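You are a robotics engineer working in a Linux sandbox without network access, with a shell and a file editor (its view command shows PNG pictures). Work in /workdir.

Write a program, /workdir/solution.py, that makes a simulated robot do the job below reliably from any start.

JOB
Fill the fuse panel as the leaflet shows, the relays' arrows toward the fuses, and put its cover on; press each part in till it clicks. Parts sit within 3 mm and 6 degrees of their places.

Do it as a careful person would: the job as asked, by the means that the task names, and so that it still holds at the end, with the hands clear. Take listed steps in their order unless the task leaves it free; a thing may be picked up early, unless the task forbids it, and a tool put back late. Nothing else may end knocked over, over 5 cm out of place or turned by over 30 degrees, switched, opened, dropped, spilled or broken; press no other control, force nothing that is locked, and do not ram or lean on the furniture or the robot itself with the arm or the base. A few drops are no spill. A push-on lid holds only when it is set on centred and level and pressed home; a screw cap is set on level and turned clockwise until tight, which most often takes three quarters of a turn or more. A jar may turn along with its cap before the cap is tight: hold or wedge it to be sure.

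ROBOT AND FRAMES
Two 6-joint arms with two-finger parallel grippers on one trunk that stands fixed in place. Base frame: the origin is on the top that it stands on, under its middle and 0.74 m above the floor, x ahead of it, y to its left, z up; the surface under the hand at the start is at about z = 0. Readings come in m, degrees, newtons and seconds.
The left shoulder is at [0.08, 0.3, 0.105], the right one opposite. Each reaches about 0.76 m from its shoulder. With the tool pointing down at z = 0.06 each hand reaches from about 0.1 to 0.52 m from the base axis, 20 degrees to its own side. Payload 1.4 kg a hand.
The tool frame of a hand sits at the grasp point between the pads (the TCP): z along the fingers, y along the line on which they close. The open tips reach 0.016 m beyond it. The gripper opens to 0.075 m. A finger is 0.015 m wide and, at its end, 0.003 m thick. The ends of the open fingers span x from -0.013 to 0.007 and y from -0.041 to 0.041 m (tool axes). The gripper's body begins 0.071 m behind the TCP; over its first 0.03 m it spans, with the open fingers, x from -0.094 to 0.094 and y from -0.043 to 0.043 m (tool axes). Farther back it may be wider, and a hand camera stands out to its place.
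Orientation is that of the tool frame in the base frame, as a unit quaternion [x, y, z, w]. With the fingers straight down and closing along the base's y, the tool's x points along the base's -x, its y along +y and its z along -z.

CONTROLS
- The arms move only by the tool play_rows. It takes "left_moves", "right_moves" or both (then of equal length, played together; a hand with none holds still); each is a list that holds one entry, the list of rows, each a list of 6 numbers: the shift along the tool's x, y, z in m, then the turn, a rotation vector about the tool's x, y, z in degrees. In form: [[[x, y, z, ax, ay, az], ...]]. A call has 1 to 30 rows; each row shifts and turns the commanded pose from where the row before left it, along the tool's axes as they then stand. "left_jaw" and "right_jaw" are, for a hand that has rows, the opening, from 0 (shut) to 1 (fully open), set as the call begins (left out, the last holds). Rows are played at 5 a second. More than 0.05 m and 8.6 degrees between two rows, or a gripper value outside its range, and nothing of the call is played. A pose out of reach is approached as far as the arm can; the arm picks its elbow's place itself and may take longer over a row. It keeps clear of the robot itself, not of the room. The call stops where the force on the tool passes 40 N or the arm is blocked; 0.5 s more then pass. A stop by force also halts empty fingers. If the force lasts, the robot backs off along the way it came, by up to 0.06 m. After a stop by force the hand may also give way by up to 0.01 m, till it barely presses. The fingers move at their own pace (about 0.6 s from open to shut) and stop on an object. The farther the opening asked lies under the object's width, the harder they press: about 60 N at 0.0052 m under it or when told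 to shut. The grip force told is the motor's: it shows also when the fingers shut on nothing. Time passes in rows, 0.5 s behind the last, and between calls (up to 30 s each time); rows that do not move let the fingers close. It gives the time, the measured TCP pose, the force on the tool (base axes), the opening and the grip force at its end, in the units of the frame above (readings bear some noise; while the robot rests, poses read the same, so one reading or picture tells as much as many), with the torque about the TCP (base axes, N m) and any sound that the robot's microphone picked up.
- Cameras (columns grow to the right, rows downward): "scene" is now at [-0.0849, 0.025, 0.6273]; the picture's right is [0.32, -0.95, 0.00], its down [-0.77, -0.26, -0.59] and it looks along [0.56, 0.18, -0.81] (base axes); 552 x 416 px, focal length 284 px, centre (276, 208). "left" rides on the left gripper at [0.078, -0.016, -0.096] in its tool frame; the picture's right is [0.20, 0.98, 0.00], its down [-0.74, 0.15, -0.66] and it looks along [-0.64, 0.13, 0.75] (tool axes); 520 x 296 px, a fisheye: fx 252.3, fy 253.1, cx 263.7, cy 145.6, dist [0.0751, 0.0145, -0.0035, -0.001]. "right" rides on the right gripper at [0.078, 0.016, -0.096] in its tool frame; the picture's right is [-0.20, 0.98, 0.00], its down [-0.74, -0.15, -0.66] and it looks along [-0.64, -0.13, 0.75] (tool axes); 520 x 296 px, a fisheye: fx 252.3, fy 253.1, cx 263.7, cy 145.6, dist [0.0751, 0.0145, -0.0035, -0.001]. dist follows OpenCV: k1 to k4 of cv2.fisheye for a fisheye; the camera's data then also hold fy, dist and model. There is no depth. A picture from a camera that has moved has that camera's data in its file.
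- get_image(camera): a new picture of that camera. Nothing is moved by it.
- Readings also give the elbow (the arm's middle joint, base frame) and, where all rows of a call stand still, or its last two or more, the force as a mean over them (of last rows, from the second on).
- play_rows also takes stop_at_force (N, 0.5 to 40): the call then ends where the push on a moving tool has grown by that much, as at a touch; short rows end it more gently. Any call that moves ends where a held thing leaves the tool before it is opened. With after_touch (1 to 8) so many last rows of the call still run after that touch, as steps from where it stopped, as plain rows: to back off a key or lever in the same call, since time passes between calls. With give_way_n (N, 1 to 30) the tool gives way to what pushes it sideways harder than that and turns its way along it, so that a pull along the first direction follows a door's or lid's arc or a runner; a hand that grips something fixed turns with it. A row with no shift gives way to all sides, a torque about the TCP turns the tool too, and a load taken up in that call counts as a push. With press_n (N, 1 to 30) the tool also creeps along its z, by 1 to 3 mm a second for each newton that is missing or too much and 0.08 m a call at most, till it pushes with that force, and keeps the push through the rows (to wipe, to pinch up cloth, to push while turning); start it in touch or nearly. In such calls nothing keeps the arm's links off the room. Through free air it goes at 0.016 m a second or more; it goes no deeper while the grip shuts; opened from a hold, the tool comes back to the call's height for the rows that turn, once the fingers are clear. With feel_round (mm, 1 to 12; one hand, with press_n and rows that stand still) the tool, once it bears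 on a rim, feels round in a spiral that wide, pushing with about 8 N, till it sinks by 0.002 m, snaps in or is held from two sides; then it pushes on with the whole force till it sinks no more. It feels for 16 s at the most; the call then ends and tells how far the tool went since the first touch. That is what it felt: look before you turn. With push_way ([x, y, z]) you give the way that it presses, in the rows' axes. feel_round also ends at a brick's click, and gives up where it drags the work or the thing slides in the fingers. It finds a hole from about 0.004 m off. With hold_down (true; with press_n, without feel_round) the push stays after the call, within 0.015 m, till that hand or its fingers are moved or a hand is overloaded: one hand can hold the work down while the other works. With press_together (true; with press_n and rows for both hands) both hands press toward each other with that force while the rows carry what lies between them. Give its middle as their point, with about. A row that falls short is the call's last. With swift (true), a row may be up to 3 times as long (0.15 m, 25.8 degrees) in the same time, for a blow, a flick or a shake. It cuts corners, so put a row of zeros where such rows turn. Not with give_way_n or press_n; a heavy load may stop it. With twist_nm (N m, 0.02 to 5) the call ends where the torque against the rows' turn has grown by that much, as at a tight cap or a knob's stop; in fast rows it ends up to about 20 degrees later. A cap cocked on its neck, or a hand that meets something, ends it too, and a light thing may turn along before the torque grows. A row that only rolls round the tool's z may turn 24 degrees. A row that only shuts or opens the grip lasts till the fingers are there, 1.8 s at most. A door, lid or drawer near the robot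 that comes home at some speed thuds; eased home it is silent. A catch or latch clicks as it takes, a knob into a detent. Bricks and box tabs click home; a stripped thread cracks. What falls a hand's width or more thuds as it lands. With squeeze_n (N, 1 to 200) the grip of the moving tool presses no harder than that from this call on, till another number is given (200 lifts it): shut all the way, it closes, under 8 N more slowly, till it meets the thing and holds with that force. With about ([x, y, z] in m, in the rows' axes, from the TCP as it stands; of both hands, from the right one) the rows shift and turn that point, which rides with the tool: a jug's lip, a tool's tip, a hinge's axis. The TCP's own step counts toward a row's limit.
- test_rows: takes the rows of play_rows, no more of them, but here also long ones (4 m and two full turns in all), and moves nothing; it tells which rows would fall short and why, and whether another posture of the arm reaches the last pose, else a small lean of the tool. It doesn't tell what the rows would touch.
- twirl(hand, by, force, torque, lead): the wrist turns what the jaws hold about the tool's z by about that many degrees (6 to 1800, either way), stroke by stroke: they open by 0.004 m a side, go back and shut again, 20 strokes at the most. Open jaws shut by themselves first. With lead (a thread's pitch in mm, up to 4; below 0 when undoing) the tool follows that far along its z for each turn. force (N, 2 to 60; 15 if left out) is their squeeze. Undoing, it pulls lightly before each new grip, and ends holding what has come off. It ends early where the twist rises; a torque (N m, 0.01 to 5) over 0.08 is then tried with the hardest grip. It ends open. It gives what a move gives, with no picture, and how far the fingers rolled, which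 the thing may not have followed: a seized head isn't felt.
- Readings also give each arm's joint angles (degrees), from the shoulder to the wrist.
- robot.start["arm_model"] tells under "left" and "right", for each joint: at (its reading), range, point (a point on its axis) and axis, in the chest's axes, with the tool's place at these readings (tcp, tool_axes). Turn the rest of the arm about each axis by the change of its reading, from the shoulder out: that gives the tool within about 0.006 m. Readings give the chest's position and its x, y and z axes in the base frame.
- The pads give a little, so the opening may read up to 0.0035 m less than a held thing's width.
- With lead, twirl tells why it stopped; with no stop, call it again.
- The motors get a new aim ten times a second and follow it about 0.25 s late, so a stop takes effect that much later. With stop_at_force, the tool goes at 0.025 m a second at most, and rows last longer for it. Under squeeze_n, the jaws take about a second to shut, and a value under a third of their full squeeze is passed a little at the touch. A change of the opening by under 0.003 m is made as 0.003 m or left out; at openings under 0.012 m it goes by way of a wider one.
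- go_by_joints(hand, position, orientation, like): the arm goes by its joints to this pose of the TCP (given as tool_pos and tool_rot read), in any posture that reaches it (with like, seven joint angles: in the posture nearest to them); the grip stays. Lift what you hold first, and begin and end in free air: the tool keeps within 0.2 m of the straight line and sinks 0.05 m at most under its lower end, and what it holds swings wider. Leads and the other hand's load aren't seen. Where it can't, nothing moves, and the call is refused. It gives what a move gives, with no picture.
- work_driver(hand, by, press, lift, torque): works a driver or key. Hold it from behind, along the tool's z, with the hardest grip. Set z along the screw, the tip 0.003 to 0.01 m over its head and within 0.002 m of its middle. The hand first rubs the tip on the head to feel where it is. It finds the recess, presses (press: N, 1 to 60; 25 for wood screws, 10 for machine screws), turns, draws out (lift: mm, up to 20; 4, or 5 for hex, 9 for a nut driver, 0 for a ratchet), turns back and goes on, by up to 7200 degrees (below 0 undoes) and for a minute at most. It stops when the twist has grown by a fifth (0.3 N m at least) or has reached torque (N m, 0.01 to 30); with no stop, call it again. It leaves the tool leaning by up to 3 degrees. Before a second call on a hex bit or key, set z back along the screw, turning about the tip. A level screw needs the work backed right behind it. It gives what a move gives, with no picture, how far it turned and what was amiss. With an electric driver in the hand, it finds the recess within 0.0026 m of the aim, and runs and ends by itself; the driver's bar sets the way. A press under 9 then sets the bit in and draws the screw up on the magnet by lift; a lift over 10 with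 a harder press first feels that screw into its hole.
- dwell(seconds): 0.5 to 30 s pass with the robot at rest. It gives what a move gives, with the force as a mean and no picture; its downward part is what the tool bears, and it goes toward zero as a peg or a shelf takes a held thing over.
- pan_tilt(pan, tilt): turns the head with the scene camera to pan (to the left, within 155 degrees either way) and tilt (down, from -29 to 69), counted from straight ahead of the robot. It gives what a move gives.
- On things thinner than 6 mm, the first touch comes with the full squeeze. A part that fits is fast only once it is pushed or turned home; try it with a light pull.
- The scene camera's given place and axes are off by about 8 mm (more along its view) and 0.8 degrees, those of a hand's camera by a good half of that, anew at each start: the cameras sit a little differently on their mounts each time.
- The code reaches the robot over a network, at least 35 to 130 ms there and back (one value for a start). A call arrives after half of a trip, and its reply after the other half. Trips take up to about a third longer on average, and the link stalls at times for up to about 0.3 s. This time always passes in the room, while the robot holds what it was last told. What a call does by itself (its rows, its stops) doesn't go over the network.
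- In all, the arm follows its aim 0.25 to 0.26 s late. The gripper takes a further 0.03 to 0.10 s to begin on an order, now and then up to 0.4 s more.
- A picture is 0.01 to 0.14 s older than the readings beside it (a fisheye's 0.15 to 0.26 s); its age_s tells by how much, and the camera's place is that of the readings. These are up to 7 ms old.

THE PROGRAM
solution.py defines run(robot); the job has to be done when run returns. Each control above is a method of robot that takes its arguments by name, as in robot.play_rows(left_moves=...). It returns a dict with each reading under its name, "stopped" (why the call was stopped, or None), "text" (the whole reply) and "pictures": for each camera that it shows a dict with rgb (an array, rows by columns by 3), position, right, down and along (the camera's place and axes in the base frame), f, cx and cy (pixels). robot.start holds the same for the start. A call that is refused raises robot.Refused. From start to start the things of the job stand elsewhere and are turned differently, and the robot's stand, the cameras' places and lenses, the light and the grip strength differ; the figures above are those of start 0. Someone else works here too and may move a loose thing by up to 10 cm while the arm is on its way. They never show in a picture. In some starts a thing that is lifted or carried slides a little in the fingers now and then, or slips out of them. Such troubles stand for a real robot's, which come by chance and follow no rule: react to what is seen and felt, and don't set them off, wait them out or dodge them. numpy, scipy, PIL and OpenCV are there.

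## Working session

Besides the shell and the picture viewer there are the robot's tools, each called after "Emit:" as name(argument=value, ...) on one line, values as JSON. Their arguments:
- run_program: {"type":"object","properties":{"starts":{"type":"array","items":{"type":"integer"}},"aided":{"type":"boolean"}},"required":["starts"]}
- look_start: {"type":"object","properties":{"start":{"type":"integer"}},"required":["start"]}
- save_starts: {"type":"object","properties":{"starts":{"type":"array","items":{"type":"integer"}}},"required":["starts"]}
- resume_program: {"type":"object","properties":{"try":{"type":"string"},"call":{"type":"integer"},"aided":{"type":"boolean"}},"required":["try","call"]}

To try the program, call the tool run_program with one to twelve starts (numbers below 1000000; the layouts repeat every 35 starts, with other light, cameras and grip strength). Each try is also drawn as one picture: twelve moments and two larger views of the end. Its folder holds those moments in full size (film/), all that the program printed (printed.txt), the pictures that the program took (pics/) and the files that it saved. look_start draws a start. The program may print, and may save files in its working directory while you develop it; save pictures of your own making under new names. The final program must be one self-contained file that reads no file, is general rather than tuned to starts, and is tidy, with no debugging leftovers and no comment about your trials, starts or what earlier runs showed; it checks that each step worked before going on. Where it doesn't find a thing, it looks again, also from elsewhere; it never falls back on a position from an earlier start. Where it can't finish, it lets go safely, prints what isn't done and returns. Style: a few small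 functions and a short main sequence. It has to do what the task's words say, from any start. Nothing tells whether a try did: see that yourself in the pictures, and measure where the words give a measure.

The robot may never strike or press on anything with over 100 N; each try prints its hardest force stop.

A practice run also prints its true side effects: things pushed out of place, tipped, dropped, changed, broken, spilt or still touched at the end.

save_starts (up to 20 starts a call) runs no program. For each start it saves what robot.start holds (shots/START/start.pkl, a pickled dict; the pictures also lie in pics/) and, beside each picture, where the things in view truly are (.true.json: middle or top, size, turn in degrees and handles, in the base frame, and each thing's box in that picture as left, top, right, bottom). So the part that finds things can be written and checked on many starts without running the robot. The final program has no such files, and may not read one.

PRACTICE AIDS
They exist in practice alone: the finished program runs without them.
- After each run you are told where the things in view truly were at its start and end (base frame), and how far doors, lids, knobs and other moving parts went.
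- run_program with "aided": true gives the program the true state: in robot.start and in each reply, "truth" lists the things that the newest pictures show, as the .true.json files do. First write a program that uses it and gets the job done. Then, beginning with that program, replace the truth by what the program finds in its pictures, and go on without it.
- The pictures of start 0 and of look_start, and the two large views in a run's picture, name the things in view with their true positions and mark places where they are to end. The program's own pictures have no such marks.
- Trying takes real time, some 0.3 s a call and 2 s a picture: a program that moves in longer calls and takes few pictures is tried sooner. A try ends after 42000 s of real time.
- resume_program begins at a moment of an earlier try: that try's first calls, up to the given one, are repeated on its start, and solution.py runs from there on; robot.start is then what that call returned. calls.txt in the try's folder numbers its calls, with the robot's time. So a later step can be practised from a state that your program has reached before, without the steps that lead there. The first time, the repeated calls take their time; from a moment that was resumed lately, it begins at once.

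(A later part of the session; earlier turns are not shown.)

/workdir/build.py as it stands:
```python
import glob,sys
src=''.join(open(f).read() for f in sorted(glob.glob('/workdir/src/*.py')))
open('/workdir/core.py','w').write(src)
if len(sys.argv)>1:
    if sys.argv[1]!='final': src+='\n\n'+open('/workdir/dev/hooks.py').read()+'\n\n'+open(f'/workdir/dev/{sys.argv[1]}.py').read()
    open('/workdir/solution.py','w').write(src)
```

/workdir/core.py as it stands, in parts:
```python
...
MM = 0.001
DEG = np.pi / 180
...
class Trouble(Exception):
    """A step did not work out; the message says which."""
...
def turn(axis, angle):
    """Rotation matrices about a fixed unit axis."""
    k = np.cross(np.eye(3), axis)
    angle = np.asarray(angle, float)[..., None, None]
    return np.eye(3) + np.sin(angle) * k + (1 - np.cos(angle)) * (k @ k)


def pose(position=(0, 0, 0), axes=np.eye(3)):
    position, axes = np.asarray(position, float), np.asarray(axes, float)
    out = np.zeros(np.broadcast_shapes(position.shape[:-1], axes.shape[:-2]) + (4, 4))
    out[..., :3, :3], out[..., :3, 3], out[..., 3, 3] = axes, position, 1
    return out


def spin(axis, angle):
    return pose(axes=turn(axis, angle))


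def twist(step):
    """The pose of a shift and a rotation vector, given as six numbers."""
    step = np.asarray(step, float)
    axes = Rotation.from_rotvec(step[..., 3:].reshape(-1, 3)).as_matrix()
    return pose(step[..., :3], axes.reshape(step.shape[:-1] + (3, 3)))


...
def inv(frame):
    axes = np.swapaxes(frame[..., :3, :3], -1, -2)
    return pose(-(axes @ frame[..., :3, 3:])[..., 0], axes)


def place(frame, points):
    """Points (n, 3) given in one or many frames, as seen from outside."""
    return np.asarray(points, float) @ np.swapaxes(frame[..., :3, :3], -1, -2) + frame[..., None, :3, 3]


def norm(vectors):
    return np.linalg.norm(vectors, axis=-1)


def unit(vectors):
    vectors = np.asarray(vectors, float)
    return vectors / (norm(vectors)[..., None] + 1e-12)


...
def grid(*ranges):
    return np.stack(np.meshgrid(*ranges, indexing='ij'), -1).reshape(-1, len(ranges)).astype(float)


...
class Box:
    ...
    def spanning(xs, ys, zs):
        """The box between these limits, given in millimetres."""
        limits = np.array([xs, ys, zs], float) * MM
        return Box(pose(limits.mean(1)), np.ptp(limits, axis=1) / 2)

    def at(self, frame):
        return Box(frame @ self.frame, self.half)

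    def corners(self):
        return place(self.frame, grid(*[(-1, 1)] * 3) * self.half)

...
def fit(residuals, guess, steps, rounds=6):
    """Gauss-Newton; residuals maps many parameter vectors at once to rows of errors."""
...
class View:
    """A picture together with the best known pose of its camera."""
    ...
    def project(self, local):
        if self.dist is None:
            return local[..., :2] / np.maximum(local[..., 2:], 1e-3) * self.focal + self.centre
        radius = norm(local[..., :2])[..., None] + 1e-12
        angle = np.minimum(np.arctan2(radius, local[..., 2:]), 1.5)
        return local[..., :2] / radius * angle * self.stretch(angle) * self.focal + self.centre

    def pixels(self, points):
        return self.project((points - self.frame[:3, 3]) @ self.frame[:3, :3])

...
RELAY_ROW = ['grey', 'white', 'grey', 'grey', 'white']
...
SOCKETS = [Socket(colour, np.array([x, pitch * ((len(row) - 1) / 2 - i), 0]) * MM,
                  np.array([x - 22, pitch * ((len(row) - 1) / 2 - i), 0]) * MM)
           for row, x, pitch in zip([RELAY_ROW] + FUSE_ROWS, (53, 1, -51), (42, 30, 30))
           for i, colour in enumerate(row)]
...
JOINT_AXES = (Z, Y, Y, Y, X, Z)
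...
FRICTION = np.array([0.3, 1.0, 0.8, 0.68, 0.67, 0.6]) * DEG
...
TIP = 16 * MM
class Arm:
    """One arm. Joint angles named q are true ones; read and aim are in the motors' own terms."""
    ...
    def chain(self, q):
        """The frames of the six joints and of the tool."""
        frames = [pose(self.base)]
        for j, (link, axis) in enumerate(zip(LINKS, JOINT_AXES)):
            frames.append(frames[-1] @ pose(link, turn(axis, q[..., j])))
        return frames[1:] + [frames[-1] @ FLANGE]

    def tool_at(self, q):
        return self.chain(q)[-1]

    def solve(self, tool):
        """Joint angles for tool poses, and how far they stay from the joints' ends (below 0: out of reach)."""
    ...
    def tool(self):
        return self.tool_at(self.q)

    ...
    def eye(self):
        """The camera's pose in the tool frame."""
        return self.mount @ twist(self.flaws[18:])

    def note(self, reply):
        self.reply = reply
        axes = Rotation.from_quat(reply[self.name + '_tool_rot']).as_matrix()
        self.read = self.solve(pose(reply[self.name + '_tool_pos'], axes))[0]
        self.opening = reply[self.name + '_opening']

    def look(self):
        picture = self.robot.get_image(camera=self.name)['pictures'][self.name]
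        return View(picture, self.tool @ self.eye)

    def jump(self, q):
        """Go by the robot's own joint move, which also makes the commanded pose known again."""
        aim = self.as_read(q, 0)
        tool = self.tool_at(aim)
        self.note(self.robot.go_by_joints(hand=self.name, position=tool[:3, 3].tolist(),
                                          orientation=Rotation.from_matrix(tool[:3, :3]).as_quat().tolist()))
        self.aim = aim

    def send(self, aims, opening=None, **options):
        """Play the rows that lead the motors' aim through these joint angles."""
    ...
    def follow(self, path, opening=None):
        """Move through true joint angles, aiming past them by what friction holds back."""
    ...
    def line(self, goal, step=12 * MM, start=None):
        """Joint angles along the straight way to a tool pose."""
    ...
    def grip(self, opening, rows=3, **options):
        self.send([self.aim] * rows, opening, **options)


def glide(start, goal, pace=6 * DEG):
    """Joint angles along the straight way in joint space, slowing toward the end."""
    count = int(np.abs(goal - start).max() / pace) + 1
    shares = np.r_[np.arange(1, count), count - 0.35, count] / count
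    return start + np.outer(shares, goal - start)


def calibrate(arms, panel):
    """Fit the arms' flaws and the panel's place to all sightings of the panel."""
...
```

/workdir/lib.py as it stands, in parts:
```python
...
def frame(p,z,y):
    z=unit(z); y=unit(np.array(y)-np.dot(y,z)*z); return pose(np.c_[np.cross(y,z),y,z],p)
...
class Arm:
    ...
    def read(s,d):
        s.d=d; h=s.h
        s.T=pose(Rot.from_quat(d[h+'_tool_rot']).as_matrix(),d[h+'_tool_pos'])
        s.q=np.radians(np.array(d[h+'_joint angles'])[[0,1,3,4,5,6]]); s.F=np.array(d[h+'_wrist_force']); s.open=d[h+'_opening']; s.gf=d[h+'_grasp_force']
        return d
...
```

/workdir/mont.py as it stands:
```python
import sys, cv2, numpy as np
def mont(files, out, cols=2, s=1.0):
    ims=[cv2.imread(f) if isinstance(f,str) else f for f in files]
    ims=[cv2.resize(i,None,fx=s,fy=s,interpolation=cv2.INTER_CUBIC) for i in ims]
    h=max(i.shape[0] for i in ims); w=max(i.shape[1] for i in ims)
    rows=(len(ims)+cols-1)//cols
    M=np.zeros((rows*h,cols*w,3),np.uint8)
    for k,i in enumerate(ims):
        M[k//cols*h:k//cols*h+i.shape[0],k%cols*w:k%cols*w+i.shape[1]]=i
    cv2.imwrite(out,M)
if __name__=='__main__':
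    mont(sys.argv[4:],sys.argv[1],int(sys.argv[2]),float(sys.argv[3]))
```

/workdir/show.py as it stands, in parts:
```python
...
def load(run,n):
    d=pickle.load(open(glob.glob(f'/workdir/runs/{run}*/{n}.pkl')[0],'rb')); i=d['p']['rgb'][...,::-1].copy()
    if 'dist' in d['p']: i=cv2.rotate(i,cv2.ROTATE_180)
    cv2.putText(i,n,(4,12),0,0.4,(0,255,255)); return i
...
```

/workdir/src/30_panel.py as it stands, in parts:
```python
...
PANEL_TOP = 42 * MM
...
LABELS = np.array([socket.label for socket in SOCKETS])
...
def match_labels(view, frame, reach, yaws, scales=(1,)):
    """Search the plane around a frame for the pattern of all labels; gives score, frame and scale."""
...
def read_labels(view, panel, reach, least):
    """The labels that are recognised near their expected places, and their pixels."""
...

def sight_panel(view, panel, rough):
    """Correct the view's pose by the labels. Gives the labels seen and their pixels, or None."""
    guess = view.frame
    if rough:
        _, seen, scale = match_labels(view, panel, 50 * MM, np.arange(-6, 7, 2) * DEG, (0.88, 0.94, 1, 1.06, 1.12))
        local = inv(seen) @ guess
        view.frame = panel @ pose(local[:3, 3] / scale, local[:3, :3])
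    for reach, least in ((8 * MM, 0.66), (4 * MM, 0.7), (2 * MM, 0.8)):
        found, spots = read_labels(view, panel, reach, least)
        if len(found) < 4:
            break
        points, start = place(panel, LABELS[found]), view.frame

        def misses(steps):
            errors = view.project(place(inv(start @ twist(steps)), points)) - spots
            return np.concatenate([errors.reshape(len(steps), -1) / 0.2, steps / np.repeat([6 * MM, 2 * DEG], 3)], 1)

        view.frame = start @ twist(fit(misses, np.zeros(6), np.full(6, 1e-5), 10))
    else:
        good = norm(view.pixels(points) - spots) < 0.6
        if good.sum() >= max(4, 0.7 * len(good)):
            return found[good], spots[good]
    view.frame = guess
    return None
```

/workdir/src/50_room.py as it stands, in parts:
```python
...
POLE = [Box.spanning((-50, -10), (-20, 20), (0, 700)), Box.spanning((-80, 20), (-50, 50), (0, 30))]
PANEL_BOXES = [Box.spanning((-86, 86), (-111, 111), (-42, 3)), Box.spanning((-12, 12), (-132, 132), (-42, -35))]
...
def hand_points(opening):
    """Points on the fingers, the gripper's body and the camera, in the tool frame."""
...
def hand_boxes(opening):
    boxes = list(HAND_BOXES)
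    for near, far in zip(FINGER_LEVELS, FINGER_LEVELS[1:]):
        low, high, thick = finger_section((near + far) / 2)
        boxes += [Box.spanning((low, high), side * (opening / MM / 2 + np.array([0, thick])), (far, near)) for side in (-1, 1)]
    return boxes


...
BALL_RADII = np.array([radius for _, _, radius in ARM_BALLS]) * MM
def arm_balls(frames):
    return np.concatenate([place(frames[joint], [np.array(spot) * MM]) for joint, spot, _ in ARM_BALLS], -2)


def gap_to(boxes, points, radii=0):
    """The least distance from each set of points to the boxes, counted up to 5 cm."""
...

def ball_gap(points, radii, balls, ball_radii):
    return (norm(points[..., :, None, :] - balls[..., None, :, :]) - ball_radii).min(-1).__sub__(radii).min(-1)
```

```bash
cd /workdir; python3 - <<'E'
s=open('src/50_room.py').read()
s=s[:s.index('def ball_gap')]
s+='''def ball_gap(points, radii, balls, ball_radii):
    return ((norm(points[..., :, None, :] - balls[..., None, :, :]) - ball_radii).min(-1) - radii).min(-1)


class Room:
    """What is known of the table, and how to move over it without touching anything."""

    def __init__(self, robot):
        self.robot = robot
        self.arms = [Arm(robot, 'left'), Arm(robot, 'right')]
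        self.panel = None
        self.furniture = list(POLE)
        self.loose, self.seated = [], {}
        self.random = np.random.default_rng(0)

    def other(self, arm):
        return self.arms[arm is self.arms[0]]

    def boxes(self, skip=None):
        things = [thing for thing in self.loose + list(self.seated.values()) if thing is not skip]
        panel = [] if self.panel is None else [box.at(self.panel) for box in PANEL_BOXES]
        return self.furniture + panel + [box.at(thing.frame) for thing in things for box in thing.boxes]

    def gap(self, arm, q, opening=None, skip=None, alone=False, loaded=True):
        """How near the arm comes to anything in each of these postures."""
        frames = arm.chain(q)
        shape = hand_points(arm.opening if opening is None else opening)
        if arm.load and loaded:
            shape = np.concatenate([shape] + [box.at(arm.load.frame).corners() for box in arm.load.boxes])
        hand, balls, boxes = place(frames[-1], shape), arm_balls(frames), self.boxes(skip)
        gaps = [gap_to(boxes, hand), hand[..., 2].min(-1), gap_to(boxes, balls[:, 3:], BALL_RADII[3:]),
                (balls[:, 3:, 2] - BALL_RADII[3:]).min(-1), ball_gap(hand[:, ::5], 0, balls[:, :7], BALL_RADII[:7])]
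        if not alone:
            other = self.other(arm)
            theirs = arm_balls(other.chain(other.q))
            gaps += [ball_gap(balls, BALL_RADII, theirs, BALL_RADII), ball_gap(hand[:, ::5], 0, theirs, BALL_RADII),
                     gap_to([box.at(other.tool) for box in hand_boxes(other.opening)], hand)]
        return np.min(gaps, 0)

    def route(self, arm, goal, wanted):
        """Postures that lead to the goal with room to spare, by way of at most two others."""
        ends = np.array([arm.q, goal])
        end_gaps, end_spots = self.gap(arm, ends), arm.tool_at(ends)[:, :3, 3]

        def free(a, b):
            path = glide(a, b, 2.5 * DEG)
            away = norm(arm.tool_at(path)[:, None, :3, 3] - end_spots)
            return (self.gap(arm, path) >= np.minimum(wanted, (end_gaps - 2 * MM + 0.2 * away).min(-1))).all()

        if free(*ends):
            return [goal]
        for spread in (8, 20, 45):
            shares = self.random.uniform(-0.1, 1.1, (150, 1)).clip(0, 1)
            vias = ends[0] + shares * (goal - ends[0]) + (self.random.normal(0, 1, (150, 6)) - [0, 1, 0.5, 0, 0, 0]) * spread * DEG
            vias = vias[arm.solve(arm.tool_at(vias))[1] > 0]
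            vias = vias[(np.abs(arm.solve(arm.tool_at(vias))[0] - vias).max(1) < 1e-3) & (self.gap(arm, vias) > wanted)]
            vias = sorted(vias, key=lambda q: norm(q - ends[0]) + norm(q - goal))[:25]
            firsts = []
            for via in vias:
                if free(ends[0], via):
                    if free(via, goal):
                        return [via, goal]
                    firsts.append(via)
            lasts = [via for via in vias if free(via, goal)]
            for a, b in itertools.product(firsts[:5], lasts[:5]):
                if free(a, b):
                    return [a, b, goal]
        raise Trouble(f'no free way for the {arm.name} arm')

    def travel(self, arm, goal, opening=None, wanted=25 * MM):
        stops = [arm.q] + self.route(arm, goal, wanted)
        arm.follow(np.concatenate([glide(a, b) for a, b in zip(stops, stops[1:])]), opening)

    def park(self, arm):
        self.travel(arm, np.array([80 * arm.side, -30, 0, -20, 0, 0]) * DEG)

    def viewpoints(self, arm, target, distances, count=3000):
        """Random postures in which the hand's camera has the target in clear view beside the fingertips."""
        toward = unit(self.random.normal(0, 0.55, (count, 3)) * [1, 1, 0] - Z)
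        across = unit(np.cross(toward, self.random.normal(0, 1, (count, 3))))
        rays = pose(target - toward * self.random.uniform(*distances, (count, 1)),
                    np.stack([across, np.cross(toward, across), toward], -1))
        tools = rays @ spin(X, self.random.uniform(-20, -12, count) * DEG) @ inv(arm.eye)
        q, room = arm.solve(tools)
        return q[room > 4 * DEG]


def learn_arm(room, arm, count=9):
    """Look at the panel's labels from varied postures to learn the flaws of an arm."""
    middle = place(room.panel, [LABELS.mean(0)])[0]
    choices = room.viewpoints(arm, middle, (0.16, 0.27))[:400]
    gaps, tried = room.gap(arm, choices, 0), []
    eyes = arm.tool_at(choices) @ arm.eye
    quality = -norm(eyes[:, :3, 3] - middle) / 0.1 - 3 * unit(middle - eyes[:, :3, 3])[:, 2]
    while len(arm.sightings) < count and len(tried) < 2 * count:
        unsure = len(arm.sightings) < 3
        novelty = np.min([norm(choices - q) for q in tried], 0) if tried else 0
        goal = choices[np.argmax(np.where(gaps > (0.045 if unsure else 0.03), quality + 2 * novelty, -9))]
        tried.append(goal)
        room.travel(arm, goal, 0, 0.04 if unsure else 0.025)
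        sight(room, arm, unsure)
    if len(arm.sightings) < 5:
        raise Trouble(f'the {arm.name} camera cannot make out the panel')


def sight(room, arm, rough=False):
    """Take a picture of the panel and learn from it. Gives the view, placed by the labels, or None."""
    view = arm.look()
    if not sight_panel(view, room.panel, rough):
        return None
    arm.sightings.append((arm.read, arm.way, inv(view.frame) @ room.panel))
    room.panel, before = calibrate(room.arms, room.panel), room.panel
    view.frame = room.panel @ inv(before) @ view.frame
    return view
'''
open('src/50_room.py','w').write(s)
s=open('src/30_panel.py').read()
a=s.index('def sight_panel')
s=s[:a]+'''def fit_labels(view, panel):
    """Correct the view's pose by the labels; gives how many of them agree with it."""
    for reach, least in ((8 * MM, 0.66), (4 * MM, 0.7), (2 * MM, 0.8)):
        found, spots = read_labels(view, panel, reach, least)
        if len(found) < 4:
            return 0
        points, start = place(panel, LABELS[found]), view.frame

        def misses(steps):
            errors = view.project(place(inv(start @ twist(steps)), points)) - spots
            return np.concatenate([errors.reshape(len(steps), -1) / 0.2, steps / np.repeat([6 * MM, 2 * DEG], 3)], 1)

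        view.frame = start @ twist(fit(misses, np.zeros(6), np.full(6, 1e-5), 10))
    good = found[norm(view.pixels(points) - spots) < 0.6]
    return len(good) if len(good) >= max(5, 0.7 * len(found)) and np.ptp(LABELS[good, 0]) > 0 else 0


def sight_panel(view, panel, rough):
    """Place a view by the panel's labels, and tell whether that worked. A rough pose is searched more widely."""
    guesses = [view.frame]
    if rough:
        _, seen, scale = match_labels(view, panel, 50 * MM, np.arange(-6, 7, 2) * DEG, (0.88, 0.94, 1, 1.06, 1.12))
        local = inv(seen) @ view.frame
        guesses += [panel @ pose(local[:3, 3] / scale + row * 52 * MM * X, local[:3, :3]) for row in (0, -1, 1)]
    best, most = view.frame, 11 if rough else 0
    for view.frame in guesses:
        count = fit_labels(view, panel)
        if count > most:
            best, most = view.frame, count
    view.frame = best
    return best is not guesses[0]
'''
open('src/30_panel.py','w').write(s)
E
cat > dev/hooks.py <<'E'
# ======== development hooks
import pickle as _pk, time as _time, os as _os
np.set_printoptions(precision=2, suppress=True, linewidth=170)
_LOG = []
_N = [0]
def log(*a):
    with open('log.txt', 'a') as f: print(f'[{_N[0]}]', *a, file=f)
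class Spy:
    def __init__(s, r): s._r = r; s.start = r.start; s.Refused = r.Refused; s.truth = r.start.get('truth'); s.t = 0
    def __getattr__(s, n):
        f = getattr(s._r, n)
        def g(**k):
            d = f(**k); _N[0] += 1
            if d.get('truth'): s.truth = d['truth']
            s.t = d.get('time', s.t)
            if 'heard' in d.get('text', '') or 'sound' in d.get('text', ''): log('TEXT', [l for l in d['text'].split('\n') if 'sound' in l or 'heard' in l])
            return d
        return g
def snap(name, arm, view=None):
    v = view or arm.look()
    _pk.dump(dict(view={**vars(v), 'rgb': v.rgb.astype(np.uint8)}, tool=arm.tool, eye=arm.eye, opening=arm.opening, q=arm.q, truth=arm.robot.truth, hand=arm.name), open(f'{name}.pkl', 'wb'))
    return v
def scene(name, robot):
    v = View(robot.get_image(camera='scene')['pictures']['scene'])
    _pk.dump(dict(view={**vars(v), 'rgb': v.rgb.astype(np.uint8)}, truth=robot.truth), open(f'{name}.pkl', 'wb'))
    return v
def keep(room, name):
    _pk.dump(dict(panel=room.panel, furniture=[(b.frame, b.half) for b in room.furniture], arms=[dict(flaws=a.flaws, sightings=a.sightings, aim=a.aim, friction=a.friction, read=a.read, opening=a.opening) for a in room.arms]), open(f'{name}.state', 'wb')); log('kept', name)
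def restore(robot, path):
    d = _pk.load(open(path, 'rb')); room = Room(robot); room.panel = d['panel']; room.furniture = [Box(*b) for b in d['furniture']]
    for a, s in zip(room.arms, d['arms']): a.flaws, a.sightings, a.aim, a.friction = s['flaws'], s['sightings'], s['aim'], s['friction']
    return room
E
cat > dev/e1.py <<'E'
def run(robot):
    robot = Spy(robot); room = Room(robot); L, R = room.arms
    v = View(robot.start['pictures']['scene'])
    sc, P, _ = match_labels(v, pose([0.33, 0, PANEL_TOP]), np.array([0.16, 0.32]), np.arange(-12, 13, 2) * DEG)
    room.panel = P; log(sc, P[:3, 3])
    room.furniture += [Box.spanning((200, 400), (-100, 350), (-42, 260)).at(P)]
    for a in room.arms:
        a.jump(np.array([0, -10, -10, 10 - 20, 0, 0]) * DEG)
        room.park(a)
    robot.pan_tilt(pan=0, tilt=58); scene('s0', robot)
    for a in room.arms:
        learn_arm(room, a); log(a.name, len(a.sightings), a.flaws[:6] / DEG, a.eye[:3, 3] * 1000, room.panel[:3, 3] * 1000, robot.t)
        room.park(a)
    keep(room, 'cal')
    data = []
    rng = np.random.default_rng(2)
    a = L
    T0 = pose([0.26, 0.1, 0.1], turn(Z, -45 * DEG) @ np.diag([-1., 1, -1]))
    room.travel(a, a.solve(T0)[0])
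    for k in range(14):
        T = pose(rng.normal(0, [3, 3, 3] if k % 2 else [12, 12, 8]) * MM) @ T0
        a.follow(a.line(T)); qg = a.solve(T)[0]
        for it in range(4):
            e = qg - a.q
            log(k, it, ((a.tool[:3, 3] - T[:3, 3]) * 1000).round(1), 'e', e / DEG, 'lean', (a.aim - a.read) / DEG)
            data.append((a.aim, a.read, a.reply['left_wrist_force'], a.reply['left_torque']))
            if it == 3: break
            lean = a.aim - a.read
            new = np.where(np.abs(e) < 0.08 * DEG, a.aim, np.where(np.sign(e) == np.sign(lean), a.aim + e, a.read + e + np.sign(e) * np.abs(lean).clip(0.7 * FRICTION, 1.3 * FRICTION)))
            a.send([new, new])
    log(a.reply['text'])
    _pk.dump(data, open('data.pkl', 'wb'))
    room.park(a); keep(room, 'end')
E
python3 build.py e1; python3 -c "import solution"
```

```text
(no output)
```

Emit:
run_program(starts=[3], aided=true)

```text
start 3: the program ran to its end; ended at 239 s after 125 calls; force stops 0; side effects: none; picture: runs/008_start3/film.png
truly, at the start (base frame, m): fifty amp fuse middle [0.477, 0.153, 0.005], turned 30.0 degrees; thirty amp fuse middle [0.545, 0.377, 0.005], turned -72.0 degrees; twenty amp fuse middle [0.427, 0.284, 0.005], turned -90.0 degrees; sixty amp fuse middle [0.47, 0.373, 0.005], turned 84.0 degrees; forty amp fuse middle [0.234, 0.184, 0.005], turned -134.0 degrees; thirty amp fuse middle [0.367, 0.133, 0.005], turned -170.0 degrees; sixty amp fuse middle [0.184, -0.088, 0.005], turned -21.0 degrees; fifty amp fuse middle [0.391, 0.455, 0.005], turned 164.0 degrees; twenty amp fuse middle [0.455, 0.21, 0.005], turned 88.0 degrees; forty amp fuse middle [0.202, 0.021, 0.005], turned -86.0 degrees; thirty amp fuse middle [0.115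, 0.018, 0.005], turned -164.0 degrees; grey relay middle [0.159, -0.207, 0.014], turned -145.0 degrees; white relay middle [0.117, -0.045, 0.014], turned 45.0 degrees; grey relay middle [0.395, -0.384, 0.014], turned -80.0 degrees; grey relay middle [0.439, -0.142, 0.014], turned 155.0 degrees; white relay middle [0.299, -0.462, 0.014], turned -13.0 degrees
truly, at the end (base frame, m): fifty amp fuse middle [0.477, 0.153, 0.005], turned 30.0 degrees; thirty amp fuse middle [0.545, 0.377, 0.005], turned -72.0 degrees; twenty amp fuse middle [0.427, 0.284, 0.005], turned -90.0 degrees; sixty amp fuse middle [0.47, 0.373, 0.005], turned 84.0 degrees; forty amp fuse middle [0.234, 0.184, 0.005], turned -134.0 degrees; thirty amp fuse middle [0.367, 0.133, 0.005], turned -170.0 degrees; sixty amp fuse middle [0.184, -0.088, 0.005], turned -21.0 degrees; twenty amp fuse middle [0.455, 0.21, 0.005], turned 88.0 degrees; forty amp fuse middle [0.202, 0.021, 0.005], turned -86.0 degrees; thirty amp fuse middle [0.115, 0.018, 0.005], turned -164.0 degrees; grey relay middle [0.159, -0.207, 0.014], turned -145.0 degrees; white relay middle [0.117, -0.045, 0.014], turned 45.0 degrees; grey relay middle [0.395, -0.384, 0.014], turned -80.0 degrees; grey relay middle [0.439, -0.142, 0.014], turned 155.0 degrees; clear cover middle [0.601, -0.26, 0.028], turned -91.0 degrees
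```

```bash
cd /workdir; head -40 runs/008_start3/log.txt; tail -22 runs/008_start3/log.txt; python3 - <<'E'
import pickle,numpy as np
from core import *
np.set_printoptions(precision=3,suppress=True,linewidth=170)
class R: start=pickle.load(open('shots/0/start.pkl','rb'))
a=Arm(R,'left')
D=pickle.load(open('runs/008_start3/data.pkl','rb'))
tau=[];lean=[]
for aim,read,F,M in D:
    fr=a.chain(read); p=fr[-1][:3,3]
    tau.append([ (f[:3,:3]@ax)@(np.cross(p-f[:3,3],F)+M) for f,ax in zip(fr,JOINT_AXES)]); lean.append(aim-read)
tau=np.array(tau);lean=np.array(lean)
for j in range(6):
    c=np.polyfit(lean[:,j],tau[:,j],1); print(j,c,np.std(np.polyval(c,lean[:,j])-tau[:,j]),np.std(tau[:,j]))
E
```

```text
[0] 0.7819217 [ 0.33 -0.01  0.04]
[38] left 9 [-0.   -0.65  0.53 -1.55 -0.67 -1.24] [ 77.7  -15.45 -94.01] [332.91   0.22  41.88] 91.4
[66] right 9 [-1.46 -0.08 -0.88  2.76 -0.59  2.28] [ 77.69  14.71 -94.77] [325.8   -8.69  41.83] 166.6
[67] kept cal
[69] 0 0 [ 1.2 -0.4 -1.7] e [-0.28 -0.56  0.25  0.01  0.42  0.47] lean [-0.58  0.44 -0.55 -0.68  1.09  1.07]
[70] 0 1 [ 2.3 -1.3 -2.4] e [ 0.09 -0.57  0.17  0.44 -0.5  -0.39] lean [-0.49 -1.15  0.73 -0.24  0.6   0.68]
[71] 0 2 [ 1.  -0.7 -0.4] e [ 0.08 -0.02 -0.03  0.31 -0.25 -0.14] lean [ 0.18 -1.18  0.7   0.75 -0.68 -0.65]
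[72] 0 3 [-0.3  1.4 -0.4] e [-0.22 -0.1  -0.04 -0.24  0.26  0.46] lean [ 0.05 -1.26  0.68  0.5  -0.42 -0.21]
[73] 1 0 [ 0.8  1.4 -1.3] e [-0.39 -0.1  -0.21  0.11  0.22  0.41] lean [ 0.03 -1.1   0.6   0.79  0.89  1.01]
[74] 1 1 [ 1.1  2.4 -1.2] e [-0.35 -0.12 -0.19 -0.   -0.34 -0.3 ] lean [-0.37 -1.22 -0.79  0.78  0.55  0.7 ]
[75] 1 2 [-0.6  1.   0.1] e [ 0.11  0.13 -0.15 -0.1  -0.33 -0.19] lean [-0.27 -1.09 -0.94  0.68 -0.72 -0.73]
[76] 1 3 [ 0.1 -1.1 -1.7] e [ 0.22 -0.27 -0.08  0.29 -0.08  0.2 ] lean [ 0.21  0.7  -1.01 -0.35 -0.8  -0.53]
[77] 2 0 [ 1.2  0.3 -2.7] e [-0.33 -0.34 -0.23  0.42  0.25  0.22] lean [ 0.07 -1.34  0.57 -0.26 -0.43 -0.38]
[78] 2 1 [ 0.5  1.  -1.5] e [-0.37  0.14 -0.48  0.44  0.33  0.31] lean [-0.36 -1.21 -1.05  0.88  0.64  0.57]
[79] 2 2 [-0.2  1.1 -1.2] e [-0.   -0.23 -0.07 -0.15 -0.14  0.33] lean [-0.36  0.86 -1.11  0.72  0.49  0.9 ]
[80] 2 3 [ 1.3 -1.  -1.3] e [ 0.   -0.35  0.12  0.27 -0.18 -0.43] lean [-0.36 -1.09 -0.93 -0.41 -0.51  0.46]
[81] 3 0 [-0.3  1.2 -0.3] e [-0.12  0.31 -0.43  0.21 -0.02 -0.06] lean [-0.42  1.3  -1.23 -0.47 -0.69  0.54]
[82] 3 1 [ 0.3 -1.2 -0.8] e [ 0.05 -0.28  0.15  0.09  0.17  0.14] lean [-0.38  1.02 -1.08  0.52 -0.5   0.74]
[83] 3 2 [-1.2  0.4 -2.5] e [ 0.01 -0.25 -0.35  0.14  0.2   0.07] lean [-0.41 -1.15  0.69  0.66  0.54  0.81]
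[84] 3 3 [-1.  -0.2  0.6] e [ 0.13 -0.13  0.25 -0.41  0.02 -0.2 ] lean [-0.29 -1.28 -0.44  0.24  0.56  0.54]
[85] 4 0 [ 0.9  0.7 -1.9] e [-0.1  -0.32 -0.08  0.12 -0.14  0.27] lean [-0.4   0.68 -0.88  0.8   0.52  0.87]
[86] 4 1 [ 0.5  0.  -1.1] e [-0.02 -0.52  0.32 -0.26 -0.14 -0.17] lean [-0.42 -1.1  -0.56  0.53 -0.51  0.7 ]
[87] 4 2 [ 0.8 -0.6 -0.5] e [-0.04 -0.26  0.21  0.    0.02  0.06] lean [-0.44 -1.37  0.77 -0.48 -0.48 -0.48]
[88] 4 3 [ 1.  -0.7 -0.2] e [-0.07 -0.17  0.17  0.1   0.08  0.2 ] lean [-0.47 -1.53  0.94 -0.38 -0.43 -0.35]
[89] 5 0 [ 2.1  0.2 -1.2] e [-0.31 -0.63  0.45 -0.15 -0.    0.09] lean [ 0.08 -1.63  1.25 -0.84  0.67 -0.51]
[90] 5 1 [ 1.6  0.8 -0.8] e [-0.19 -0.05 -0.1   0.24 -0.17  0.29] lean [-0.2  -1.68  1.15 -0.59  0.5   0.64]
[91] 5 2 [ 1.1 -0.4  2. ] e [-0.03  0.35  0.12  0.11 -0.13 -0.02] lean [-0.22 -1.28 -0.93  0.65 -0.47  0.62]
[92] 5 3 [-1.8  2.4 -3.3] e [-0.04 -0.26 -0.62 -0.02 -0.1  -0.12] lean [-0.24  0.91  0.31  0.62 -0.57  0.52]
[93] 6 0 [ 1.  -1.4 -1.4] e [-0.02 -0.43  0.23  0.16  0.2   0.21] lean [-0.33  0.57 -0.58  0.84 -0.47  0.81]
[94] 6 1 [-1.3  0.7 -2.9] e [-0.03 -0.54 -0.15 -0.18  0.18 -0.15] lean [-0.34 -1.12  0.43  0.65  0.49  0.66]
[95] 6 2 [ 1.3 -1.  -0.1] e [-0.03 -0.35  0.43 -0.06  0.02  0.16] lean [-0.34 -1.47 -0.13 -0.66  0.5  -0.34]
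[96] 6 3 [ 1.8 -1.3  2.5] e [-0.    0.34  0.28  0.23 -0.09  0.19] lean [-0.31 -1.13  0.84 -0.37  0.4   0.45]
[97] 7 0 [ 0.9 -0.2 -1. ] e [-0.09 -0.12 -0.08  0.27 -0.07 -0.2 ] lean [ 0.23 -1.12  0.72 -0.41 -0.74 -0.8 ]
[98] 7 1 [ 0.6  0.9 -1.2] e [-0.3  -0.08 -0.19  0.16  0.26  0.45] lean [-0.25 -1.21  0.61  0.6  -0.41 -0.35]
[99] 7 2 [-0.   0.8  0.2] e [-0.11 -0.1   0.12 -0.26  0.11  0.41] lean [-0.35 -1.3  -0.49  0.33  0.42  0.67]
[100] 7 3 [0.1 0.6 0. ] e [-0.17 -0.04  0.03 -0.13  0.17  0.24] lean [-0.51 -1.34  0.59 -0.56  0.59  0.91]
[101] 8 0 [0.6 0.7 0.5] e [-0.15  0.22 -0.11  0.09 -0.05  0.08] lean [-0.45 -0.78  0.69  0.77  0.62  0.68]
[102] 8 1 [-1.   1.3  0.7] e [ 0.16  0.21 -0.11 -0.27 -0.33  0.02] lean [-0.3   0.87 -0.8   0.49  0.34  0.62]
[103] 8 2 [-0.1  0.1 -0.7] e [ 0.14 -0.19  0.04 -0.07 -0.24 -0.05] lean [ 0.17  0.68 -0.77 -0.52 -0.55  0.55]
[104] 8 3 [ 1.4  0.4 -0.1] e [-0.24 -0.3   0.29 -0.14 -0.08 -0.12] lean [ 0.03 -0.88 -0.51 -0.59 -0.62  0.48]
[124] time: 233.6
left_tool_pos: [0.2586, 0.1118, 0.1069]
left_tool_rot: [0.363, 0.932, 0.009, -0.012]
left_wrist_force: [3.8, -4.0, 2.2]
left_torque: [0.03, 0.02, 0.06]
left_opening: 0.0
left_grasp_force: 40.5
left_joint angles: [43.5, 11.7, 0.0, 96.2, 73.9, 90.4, 1.0]
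left_elbow: [0.113, 0.249, 0.364]
right_tool_pos: [0.1093, -0.527, 0.3315]
right_tool_rot: [0.577, 0.681, -0.276, 0.356]
right_wrist_force: [0.4, 0.0, -2.7]
right_torque: [-0.06, -0.07, -0.02]
right_opening: 0.0
right_grasp_force: 36.9
right_joint angles: [-78.3, -30.6, 0.0, 89.8, 67.3, 89.9, 2.4]
right_elbow: [0.037, -0.188, 0.3319]
left joints allow a turn about the tool's z of: [120.0, -120.0]
chest position: [-0.0001, 0.0001, 0.105]
chest axes: [[1.0, 0.0, 0.0], [0.0, 1.0, 0.0], [0.0, 0.0, 1.0]]
head pan, tilt: [-0.1, 57.9]
[125] kept end
0 [-19.71   -0.037] 0.1356156899165329 0.15665489159838836
1 [7.816 0.299] 0.39899487312671933 0.4183692706811563
2 [-74.011  -0.223] 0.5644949591582331 1.211334421183779
3 [20.077 -0.234] 0.77771843496808 0.8082107561253453
4 [0.225 0.03 ] 0.10268387442032835 0.10270799085826625
5 [-5.502  0.008] 0.036664366215450474 0.06968215226110795
```

```bash
cd /workdir; cat > dev/common.py <<'E'
@dataclass(eq=False)
class Thing:
    colour: str
    frame: np.ndarray
    @property
    def boxes(self):
        if self.colour in RELAY_ROW: return [Box.spanning((-14, 14), (-14, 14), (0, 26)), Box.spanning((-10, 10), (-10, 10), (26, 38))]
        return [Box.spanning((-4.5, 4.5), (-14.5, 14.5), (0, 22)), Box.spanning((-0.5, 0.5), (-12, 12), (22, 34))]
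COL = {'twenty': 'yellow', 'thirty': 'green', 'forty': 'orange', 'fifty': 'red', 'sixty': 'blue', 'grey': 'grey', 'white': 'white'}
def true_things(truth):
    out = []
    for t in truth:
        c = COL.get(t['name'].split()[0])
        if c:
            b = turn(Z, t['yaw'] * DEG) @ X; l = 0.019 if c in RELAY_ROW else 0.017
            p = np.array(t['centre']); p[2] = 0.014 if c in RELAY_ROW else 0.0045
            out.append(Thing(c, pose(p - l * b, np.array([-Z, np.cross(b, -Z), b]).T)))
    return out
def settle(a, T, tol=1.2 * MM, n=4):
    qg = a.solve(T)[0]
    for it in range(n):
        if norm(a.tool[:3, 3] - T[:3, 3]) < tol: break
        e = qg - a.q; lean = a.aim - a.read
        new = np.where(np.abs(e) < 0.15 * DEG, a.aim, np.where(np.sign(e) == np.sign(lean), a.aim + 0.8 * e, a.read + 0.6 * e + np.sign(e) * FRICTION))
        a.send([(new + a.aim) / 2, new, new])
    log('settled', it, (a.tool[:3, 3] - T[:3, 3]) * 1000)
def move(a, T, opening=None, step=12 * MM): a.follow(a.line(T, step), opening)
def st(a, tag): log(tag, a.name, 'p', a.tool[:3, 3] * 1000, 'F', a.reply[a.name + '_wrist_force'], 'open', a.opening, 'gf', a.reply[a.name + '_grasp_force'], 'lean', (a.aim - a.read) / DEG, 't', a.robot.t)
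def meeting(room, g, t, G, T):
    rots = Rotation.random(3000, random_state=1).as_matrix(); best = []
    for pos in grid((0.13, 0.17, 0.22), (-0.08, 0, 0.08), (0.07, 0.1, 0.14)):
        F = pose(pos, rots); q1, r1 = g.solve(F @ G); q2, r2 = t.solve(F @ T); q3, r3 = t.solve(F @ T @ pose([0, 0, -0.05])); q4, r4 = g.solve(F @ G @ pose([0, 0, -0.05]))
        r = np.min([r1, r2, r3, r4], 0); ok = np.flatnonzero(r > 10 * DEG)
        if not len(ok): continue
        gap = np.min([room.gap(g, q1[ok], 0.04, alone=True), room.gap(t, q2[ok], 0.04, alone=True), ball_gap(arm_balls(g.chain(q1[ok])), BALL_RADII, arm_balls(t.chain(q2[ok])), BALL_RADII)], 0)
        best += [(min(r[i], 25 * DEG) - pos[2] * 3 - pos[0], F[i]) for i in ok[gap > 0.025]]
    return max(best, key=lambda b: b[0])[1]
E
cat > dev/e2.py <<'E'
def run(robot):
    robot = Spy(robot); room = restore(robot, '/workdir/runs/008_start3/cal.state'); L, R = room.arms
    scene('s0', robot); room.loose = true_things(robot.truth)
    near = lambda x, y: min(room.loose, key=lambda t: norm(t.frame[:2, 3] - [x, y]))
    for nm, th in (('r', near(0.159, -0.207)), ('f', near(0.184, -0.088))):
        c = place(th.frame, [[0, 0, 0.017]])[0]
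        Q = room.viewpoints(R, c, (0.12, 0.15), 6000); Q = Q[room.gap(R, Q[:], 0.075) > 0.012]
        d = unit((R.tool_at(Q) @ R.eye)[:, :3, 3] - c) @ th.frame[:3, :3]
        for k, w in enumerate(([-1, 0, 0], [-1, 0, 1], [-1, 1, 0], [-1, 0, -1])):
            room.travel(R, Q[np.argmax(d @ unit(w))], 0.075); snap(f'{nm}{k}', R)
    G = pose([0, 0, 0.016]) @ spin(Y, 90 * DEG) @ pose([0, 0, -0.013])
    T = th.frame @ G
    room.travel(R, R.solve(pose([0, 0, 0.04]) @ T)[0], 0.045); snap('pre', R)
    move(R, pose([0, 0, 0.012]) @ T); settle(R, pose([0, 0, 0.012]) @ T); move(R, T, step=4 * MM); st(R, 'down'); snap('down', R)
    R.grip(0, 5); st(R, 'grip'); snap('grip', R)
    room.loose.remove(th); R.load = Thing(th.colour, inv(R.tool) @ th.frame); G = inv(R.load.frame)
    move(R, pose([0, 0, 0.05]) @ T); st(R, 'lift'); snap('lift', R)
    TT = spin(Z, 90 * DEG) @ pose([0, 0, 0.009 - TIP])
    F = meeting(room, R, L, G, TT); log('meet', F)
    room.travel(R, R.solve(F @ G)[0]); st(R, 'offer'); F = R.tool @ R.load.frame
    room.travel(L, L.solve(F @ TT @ pose([0, 0, -0.05]))[0], 0.025); st(L, 'pre'); snap('hl0', L); snap('hr0', R); scene('hs0', robot)
    keep(room, 'offer'); _pk.dump((R.load.frame, F), open('load.pk', 'wb'))
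    move(L, F @ TT @ pose([0, 0, -0.016])); settle(L, F @ TT @ pose([0, 0, -0.016])); st(L, 'near'); snap('hl1', L); snap('hr1', R)
    move(L, F @ TT, step=4 * MM); st(L, 'at'); log(L.reply['text'][:300]); snap('hl2', L); snap('hr2', R); scene('hs2', robot)
    L.grip(0, 5); st(L, 'grip'); R.note(L.reply); st(R, 'grip')
    R.grip(0.045, 3); st(R, 'open'); R.load = None
    move(R, R.tool @ pose([0, 0, -0.05])); snap('hl3', L); snap('hr3', R); L.note(R.reply); st(L, 'has')
    L.load = Thing(th.colour, inv(TT)); room.park(R)
    S = room.panel @ pose(SOCKETS[8].mouth) @ spin(Y, 180 * DEG) @ spin(Z, -90 * DEG)
    T = lambda h: pose([0, 0, 0.034 + h]) @ S @ TT
    room.travel(L, L.solve(T(0.03))[0]); snap('i0', L)
    keep(room, 'hover')
E
sed -i "s#open('/workdir/dev/hooks.py').read()#open('/workdir/dev/hooks.py').read()+open('/workdir/dev/common.py').read()#" build.py; python3 build.py e2; python3 -c "import solution"; sed -n 64,69p runs/008_start3/calls.txt | cut -c1-150
```

```text
64 165.8 s play_rows
65 166.6 s play_rows
66 166.7 s get_image
67 171.6 s play_rows
68 176.7 s play_rows
69 177.5 s play_rows
```

Emit:
resume_program(try="008_start3", call=67, aided=true)

```text
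start 3: the program ran to its end; ended at 287 s after 57 calls; force stops 0; side effects: none; picture: runs/009_start3/film.png
truly, at the start (base frame, m): fifty amp fuse middle [0.477, 0.153, 0.005], turned 30.0 degrees; thirty amp fuse middle [0.545, 0.377, 0.005], turned -72.0 degrees; twenty amp fuse middle [0.427, 0.284, 0.005], turned -90.0 degrees; sixty amp fuse middle [0.47, 0.373, 0.005], turned 84.0 degrees; forty amp fuse middle [0.234, 0.184, 0.005], turned -134.0 degrees; thirty amp fuse middle [0.367, 0.133, 0.005], turned -170.0 degrees; sixty amp fuse middle [0.184, -0.088, 0.005], turned -21.0 degrees; fifty amp fuse middle [0.391, 0.455, 0.005], turned 164.0 degrees; twenty amp fuse middle [0.455, 0.21, 0.005], turned 88.0 degrees; forty amp fuse middle [0.202, 0.021, 0.005], turned -86.0 degrees; thirty amp fuse middle [0.115, 0.018, 0.005], turned -164.0 degrees; grey relay middle [0.159, -0.207, 0.014], turned -145.0 degrees; white relay middle [0.117, -0.045, 0.014], turned 45.0 degrees; grey relay middle [0.395, -0.384, 0.014], turned -80.0 degrees; grey relay middle [0.439, -0.142, 0.014], turned 155.0 degrees; white relay middle [0.299, -0.462, 0.014], turned -13.0 degrees
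truly, at the end (base frame, m): fifty amp fuse middle [0.477, 0.153, 0.005], turned 30.0 degrees; thirty amp fuse middle [0.545, 0.377, 0.005], turned -72.0 degrees; twenty amp fuse middle [0.427, 0.284, 0.005], turned -90.0 degrees; sixty amp fuse middle [0.47, 0.373, 0.005], turned 84.0 degrees; forty amp fuse middle [0.234, 0.184, 0.005], turned -134.0 degrees; thirty amp fuse middle [0.367, 0.133, 0.005], turned -170.0 degrees; twenty amp fuse middle [0.183, 0.41, 0.005], turned 25.0 degrees; sixty amp fuse middle [0.184, -0.088, 0.005], turned -21.0 degrees; fifty amp fuse middle [0.391, 0.455, 0.005], turned 164.0 degrees; twenty amp fuse middle [0.455, 0.21, 0.005], turned 88.0 degrees; forty amp fuse middle [0.202, 0.021, 0.005], turned -86.0 degrees; thirty amp fuse middle [0.115, 0.018, 0.005], turned -164.0 degrees; grey relay middle [0.159, -0.207, 0.014], turned -145.0 degrees; white relay middle [0.117, -0.045, 0.014], turned 45.0 degrees; grey relay middle [0.395, -0.384, 0.014], turned -80.0 degrees; grey relay middle [0.439, -0.142, 0.014], turned 155.0 degrees
```

```bash
cd /workdir; cat runs/009_start3/log.txt | cut -c1-200; cat > show.py <<'E'
import sys,pickle,cv2,glob,numpy as np
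from mont import mont
import core
def ld(run,n):
    d=pickle.load(open(glob.glob(f'/workdir/runs/{run}*/{n}.pkl')[0],'rb'))
    v=core.View.__new__(core.View); vars(v).update(d['view']); v.rgb=v.rgb.astype(np.float32); d['view']=v; return d
def load(run,n):
    d=ld(run,n); i=d['view'].rgb[...,::-1].astype(np.uint8).copy()
    if d['view'].dist is not None: i=cv2.rotate(i,cv2.ROTATE_180)
    cv2.putText(i,n,(4,12),0,0.45,(0,255,255)); return i
if __name__=='__main__':
    mont([load(sys.argv[2],n) for n in sys.argv[5:]],f'/workdir/v/{sys.argv[1]}.png',int(sys.argv[3]),float(sys.argv[4]))
E
python3 show.py a 009 3 1 r0 r1 r3 f0 pre down grip hl0 hr0 hl2 hr2 hs2
```

```text
[26] settled 3 [ 0.33 -0.2   0.58]
[27] down right p [207.38 -86.07  47.26] F [-3.1, -3.3, 3.0] open 0.0452 gf 0.0 lean [ 10.75   2.72   4.07  -4.57 -10.62   4.86] t 238.8
[29] grip right p [215.06 -79.46  45.47] F [-1.9, -1.3, 0.3] open 0.0 gf 38.3 lean [ 10.67   2.2    4.22  -2.21 -10.51   5.63] t 240.9
[31] lift right p [225.63 -87.93  99.66] F [-0.3, 0.2, -2.1] open 0.0 gf 38.5 lean [ 13.83   0.19   3.13  -0.47 -10.99   4.81] t 243.7
[32] meet [[-0.02  0.67  0.75  0.22]
 [ 0.77  0.48 -0.41 -0.08]
 [-0.63  0.57 -0.53  0.1 ]
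 [ 0.    0.    0.    1.  ]]
[33] offer right p [ 296.06 -148.1   124.7 ] F [0.6, -0.8, 2.4] open 0.0 gf 38.6 lean [ 8.23  5.93 -9.26 20.23 -6.24 23.41] t 247.9
[35] pre left p [231.26 -65.68 153.75] F [0.5, 0.5, 2.8] open 0.0251 gf 0.0 lean [-0.36  0.64  0.56 -0.68  1.13 -0.91] t 260.0
[38] kept offer
[43] settled 3 [-0.29 -0.66  1.72]
[43] near left p [250.52 -83.88 137.99] F [1.5, -0.7, -2.9] open 0.0251 gf 0.0 lean [-0.39 -1.1  -1.23  1.43 -0.72  0.6 ] t 266.4
[46] at left p [260.62 -89.82 122.45] F [-2.3, 4.8, -0.8] open 0.0251 gf 0.0 lean [ 0.15  0.72 -0.75 -1.27 -0.6  -0.5 ] t 268.3
[46] time: 268.3
left_tool_pos: [0.2714, -0.0802, 0.1197]
left_tool_rot: [0.914, 0.018, 0.31, 0.261]
left_wrist_force: [-2.3, 4.8, -0.8]
left_torque: [0.08, -0.02, 0.08]
left_opening: 0.0251
left_grasp_force: 0.0
left_joint angles: [75.6, 5.0, 0.0, 123.6, 9.7, 116.2, -112.4]
left_elbow: [0.071, 0.2579, 0
[50] grip left p [262.14 -89.65 122.57] F [-1.7, 4.0, -0.1] open 0.0 gf 40.6 lean [ 0.01  0.7  -0.77 -1.07 -0.46 -0.37] t 270.4
[50] grip right p [ 297.36 -148.41  126.19] F [0.3, -0.3, 1.8] open 0.0 gf 38.4 lean [ 8.34  5.65 -9.09 20.7  -6.78 23.38] t 270.4
[51] open right p [ 296.66 -148.17  124.3 ] F [-1.8, 0.8, 1.3] open 0.0446 gf 0.0 lean [  8.3    5.85 -10.17  22.76  -6.86  24.74] t 272.0
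[54] has left p [262.14 -89.65 122.57] F [-2.2, 3.8, 0.2] open 0.0 gf 41.1 lean [ 0.01  0.7  -0.77 -1.07 -0.46 -0.37] t 274.2
[57] kept hover
```

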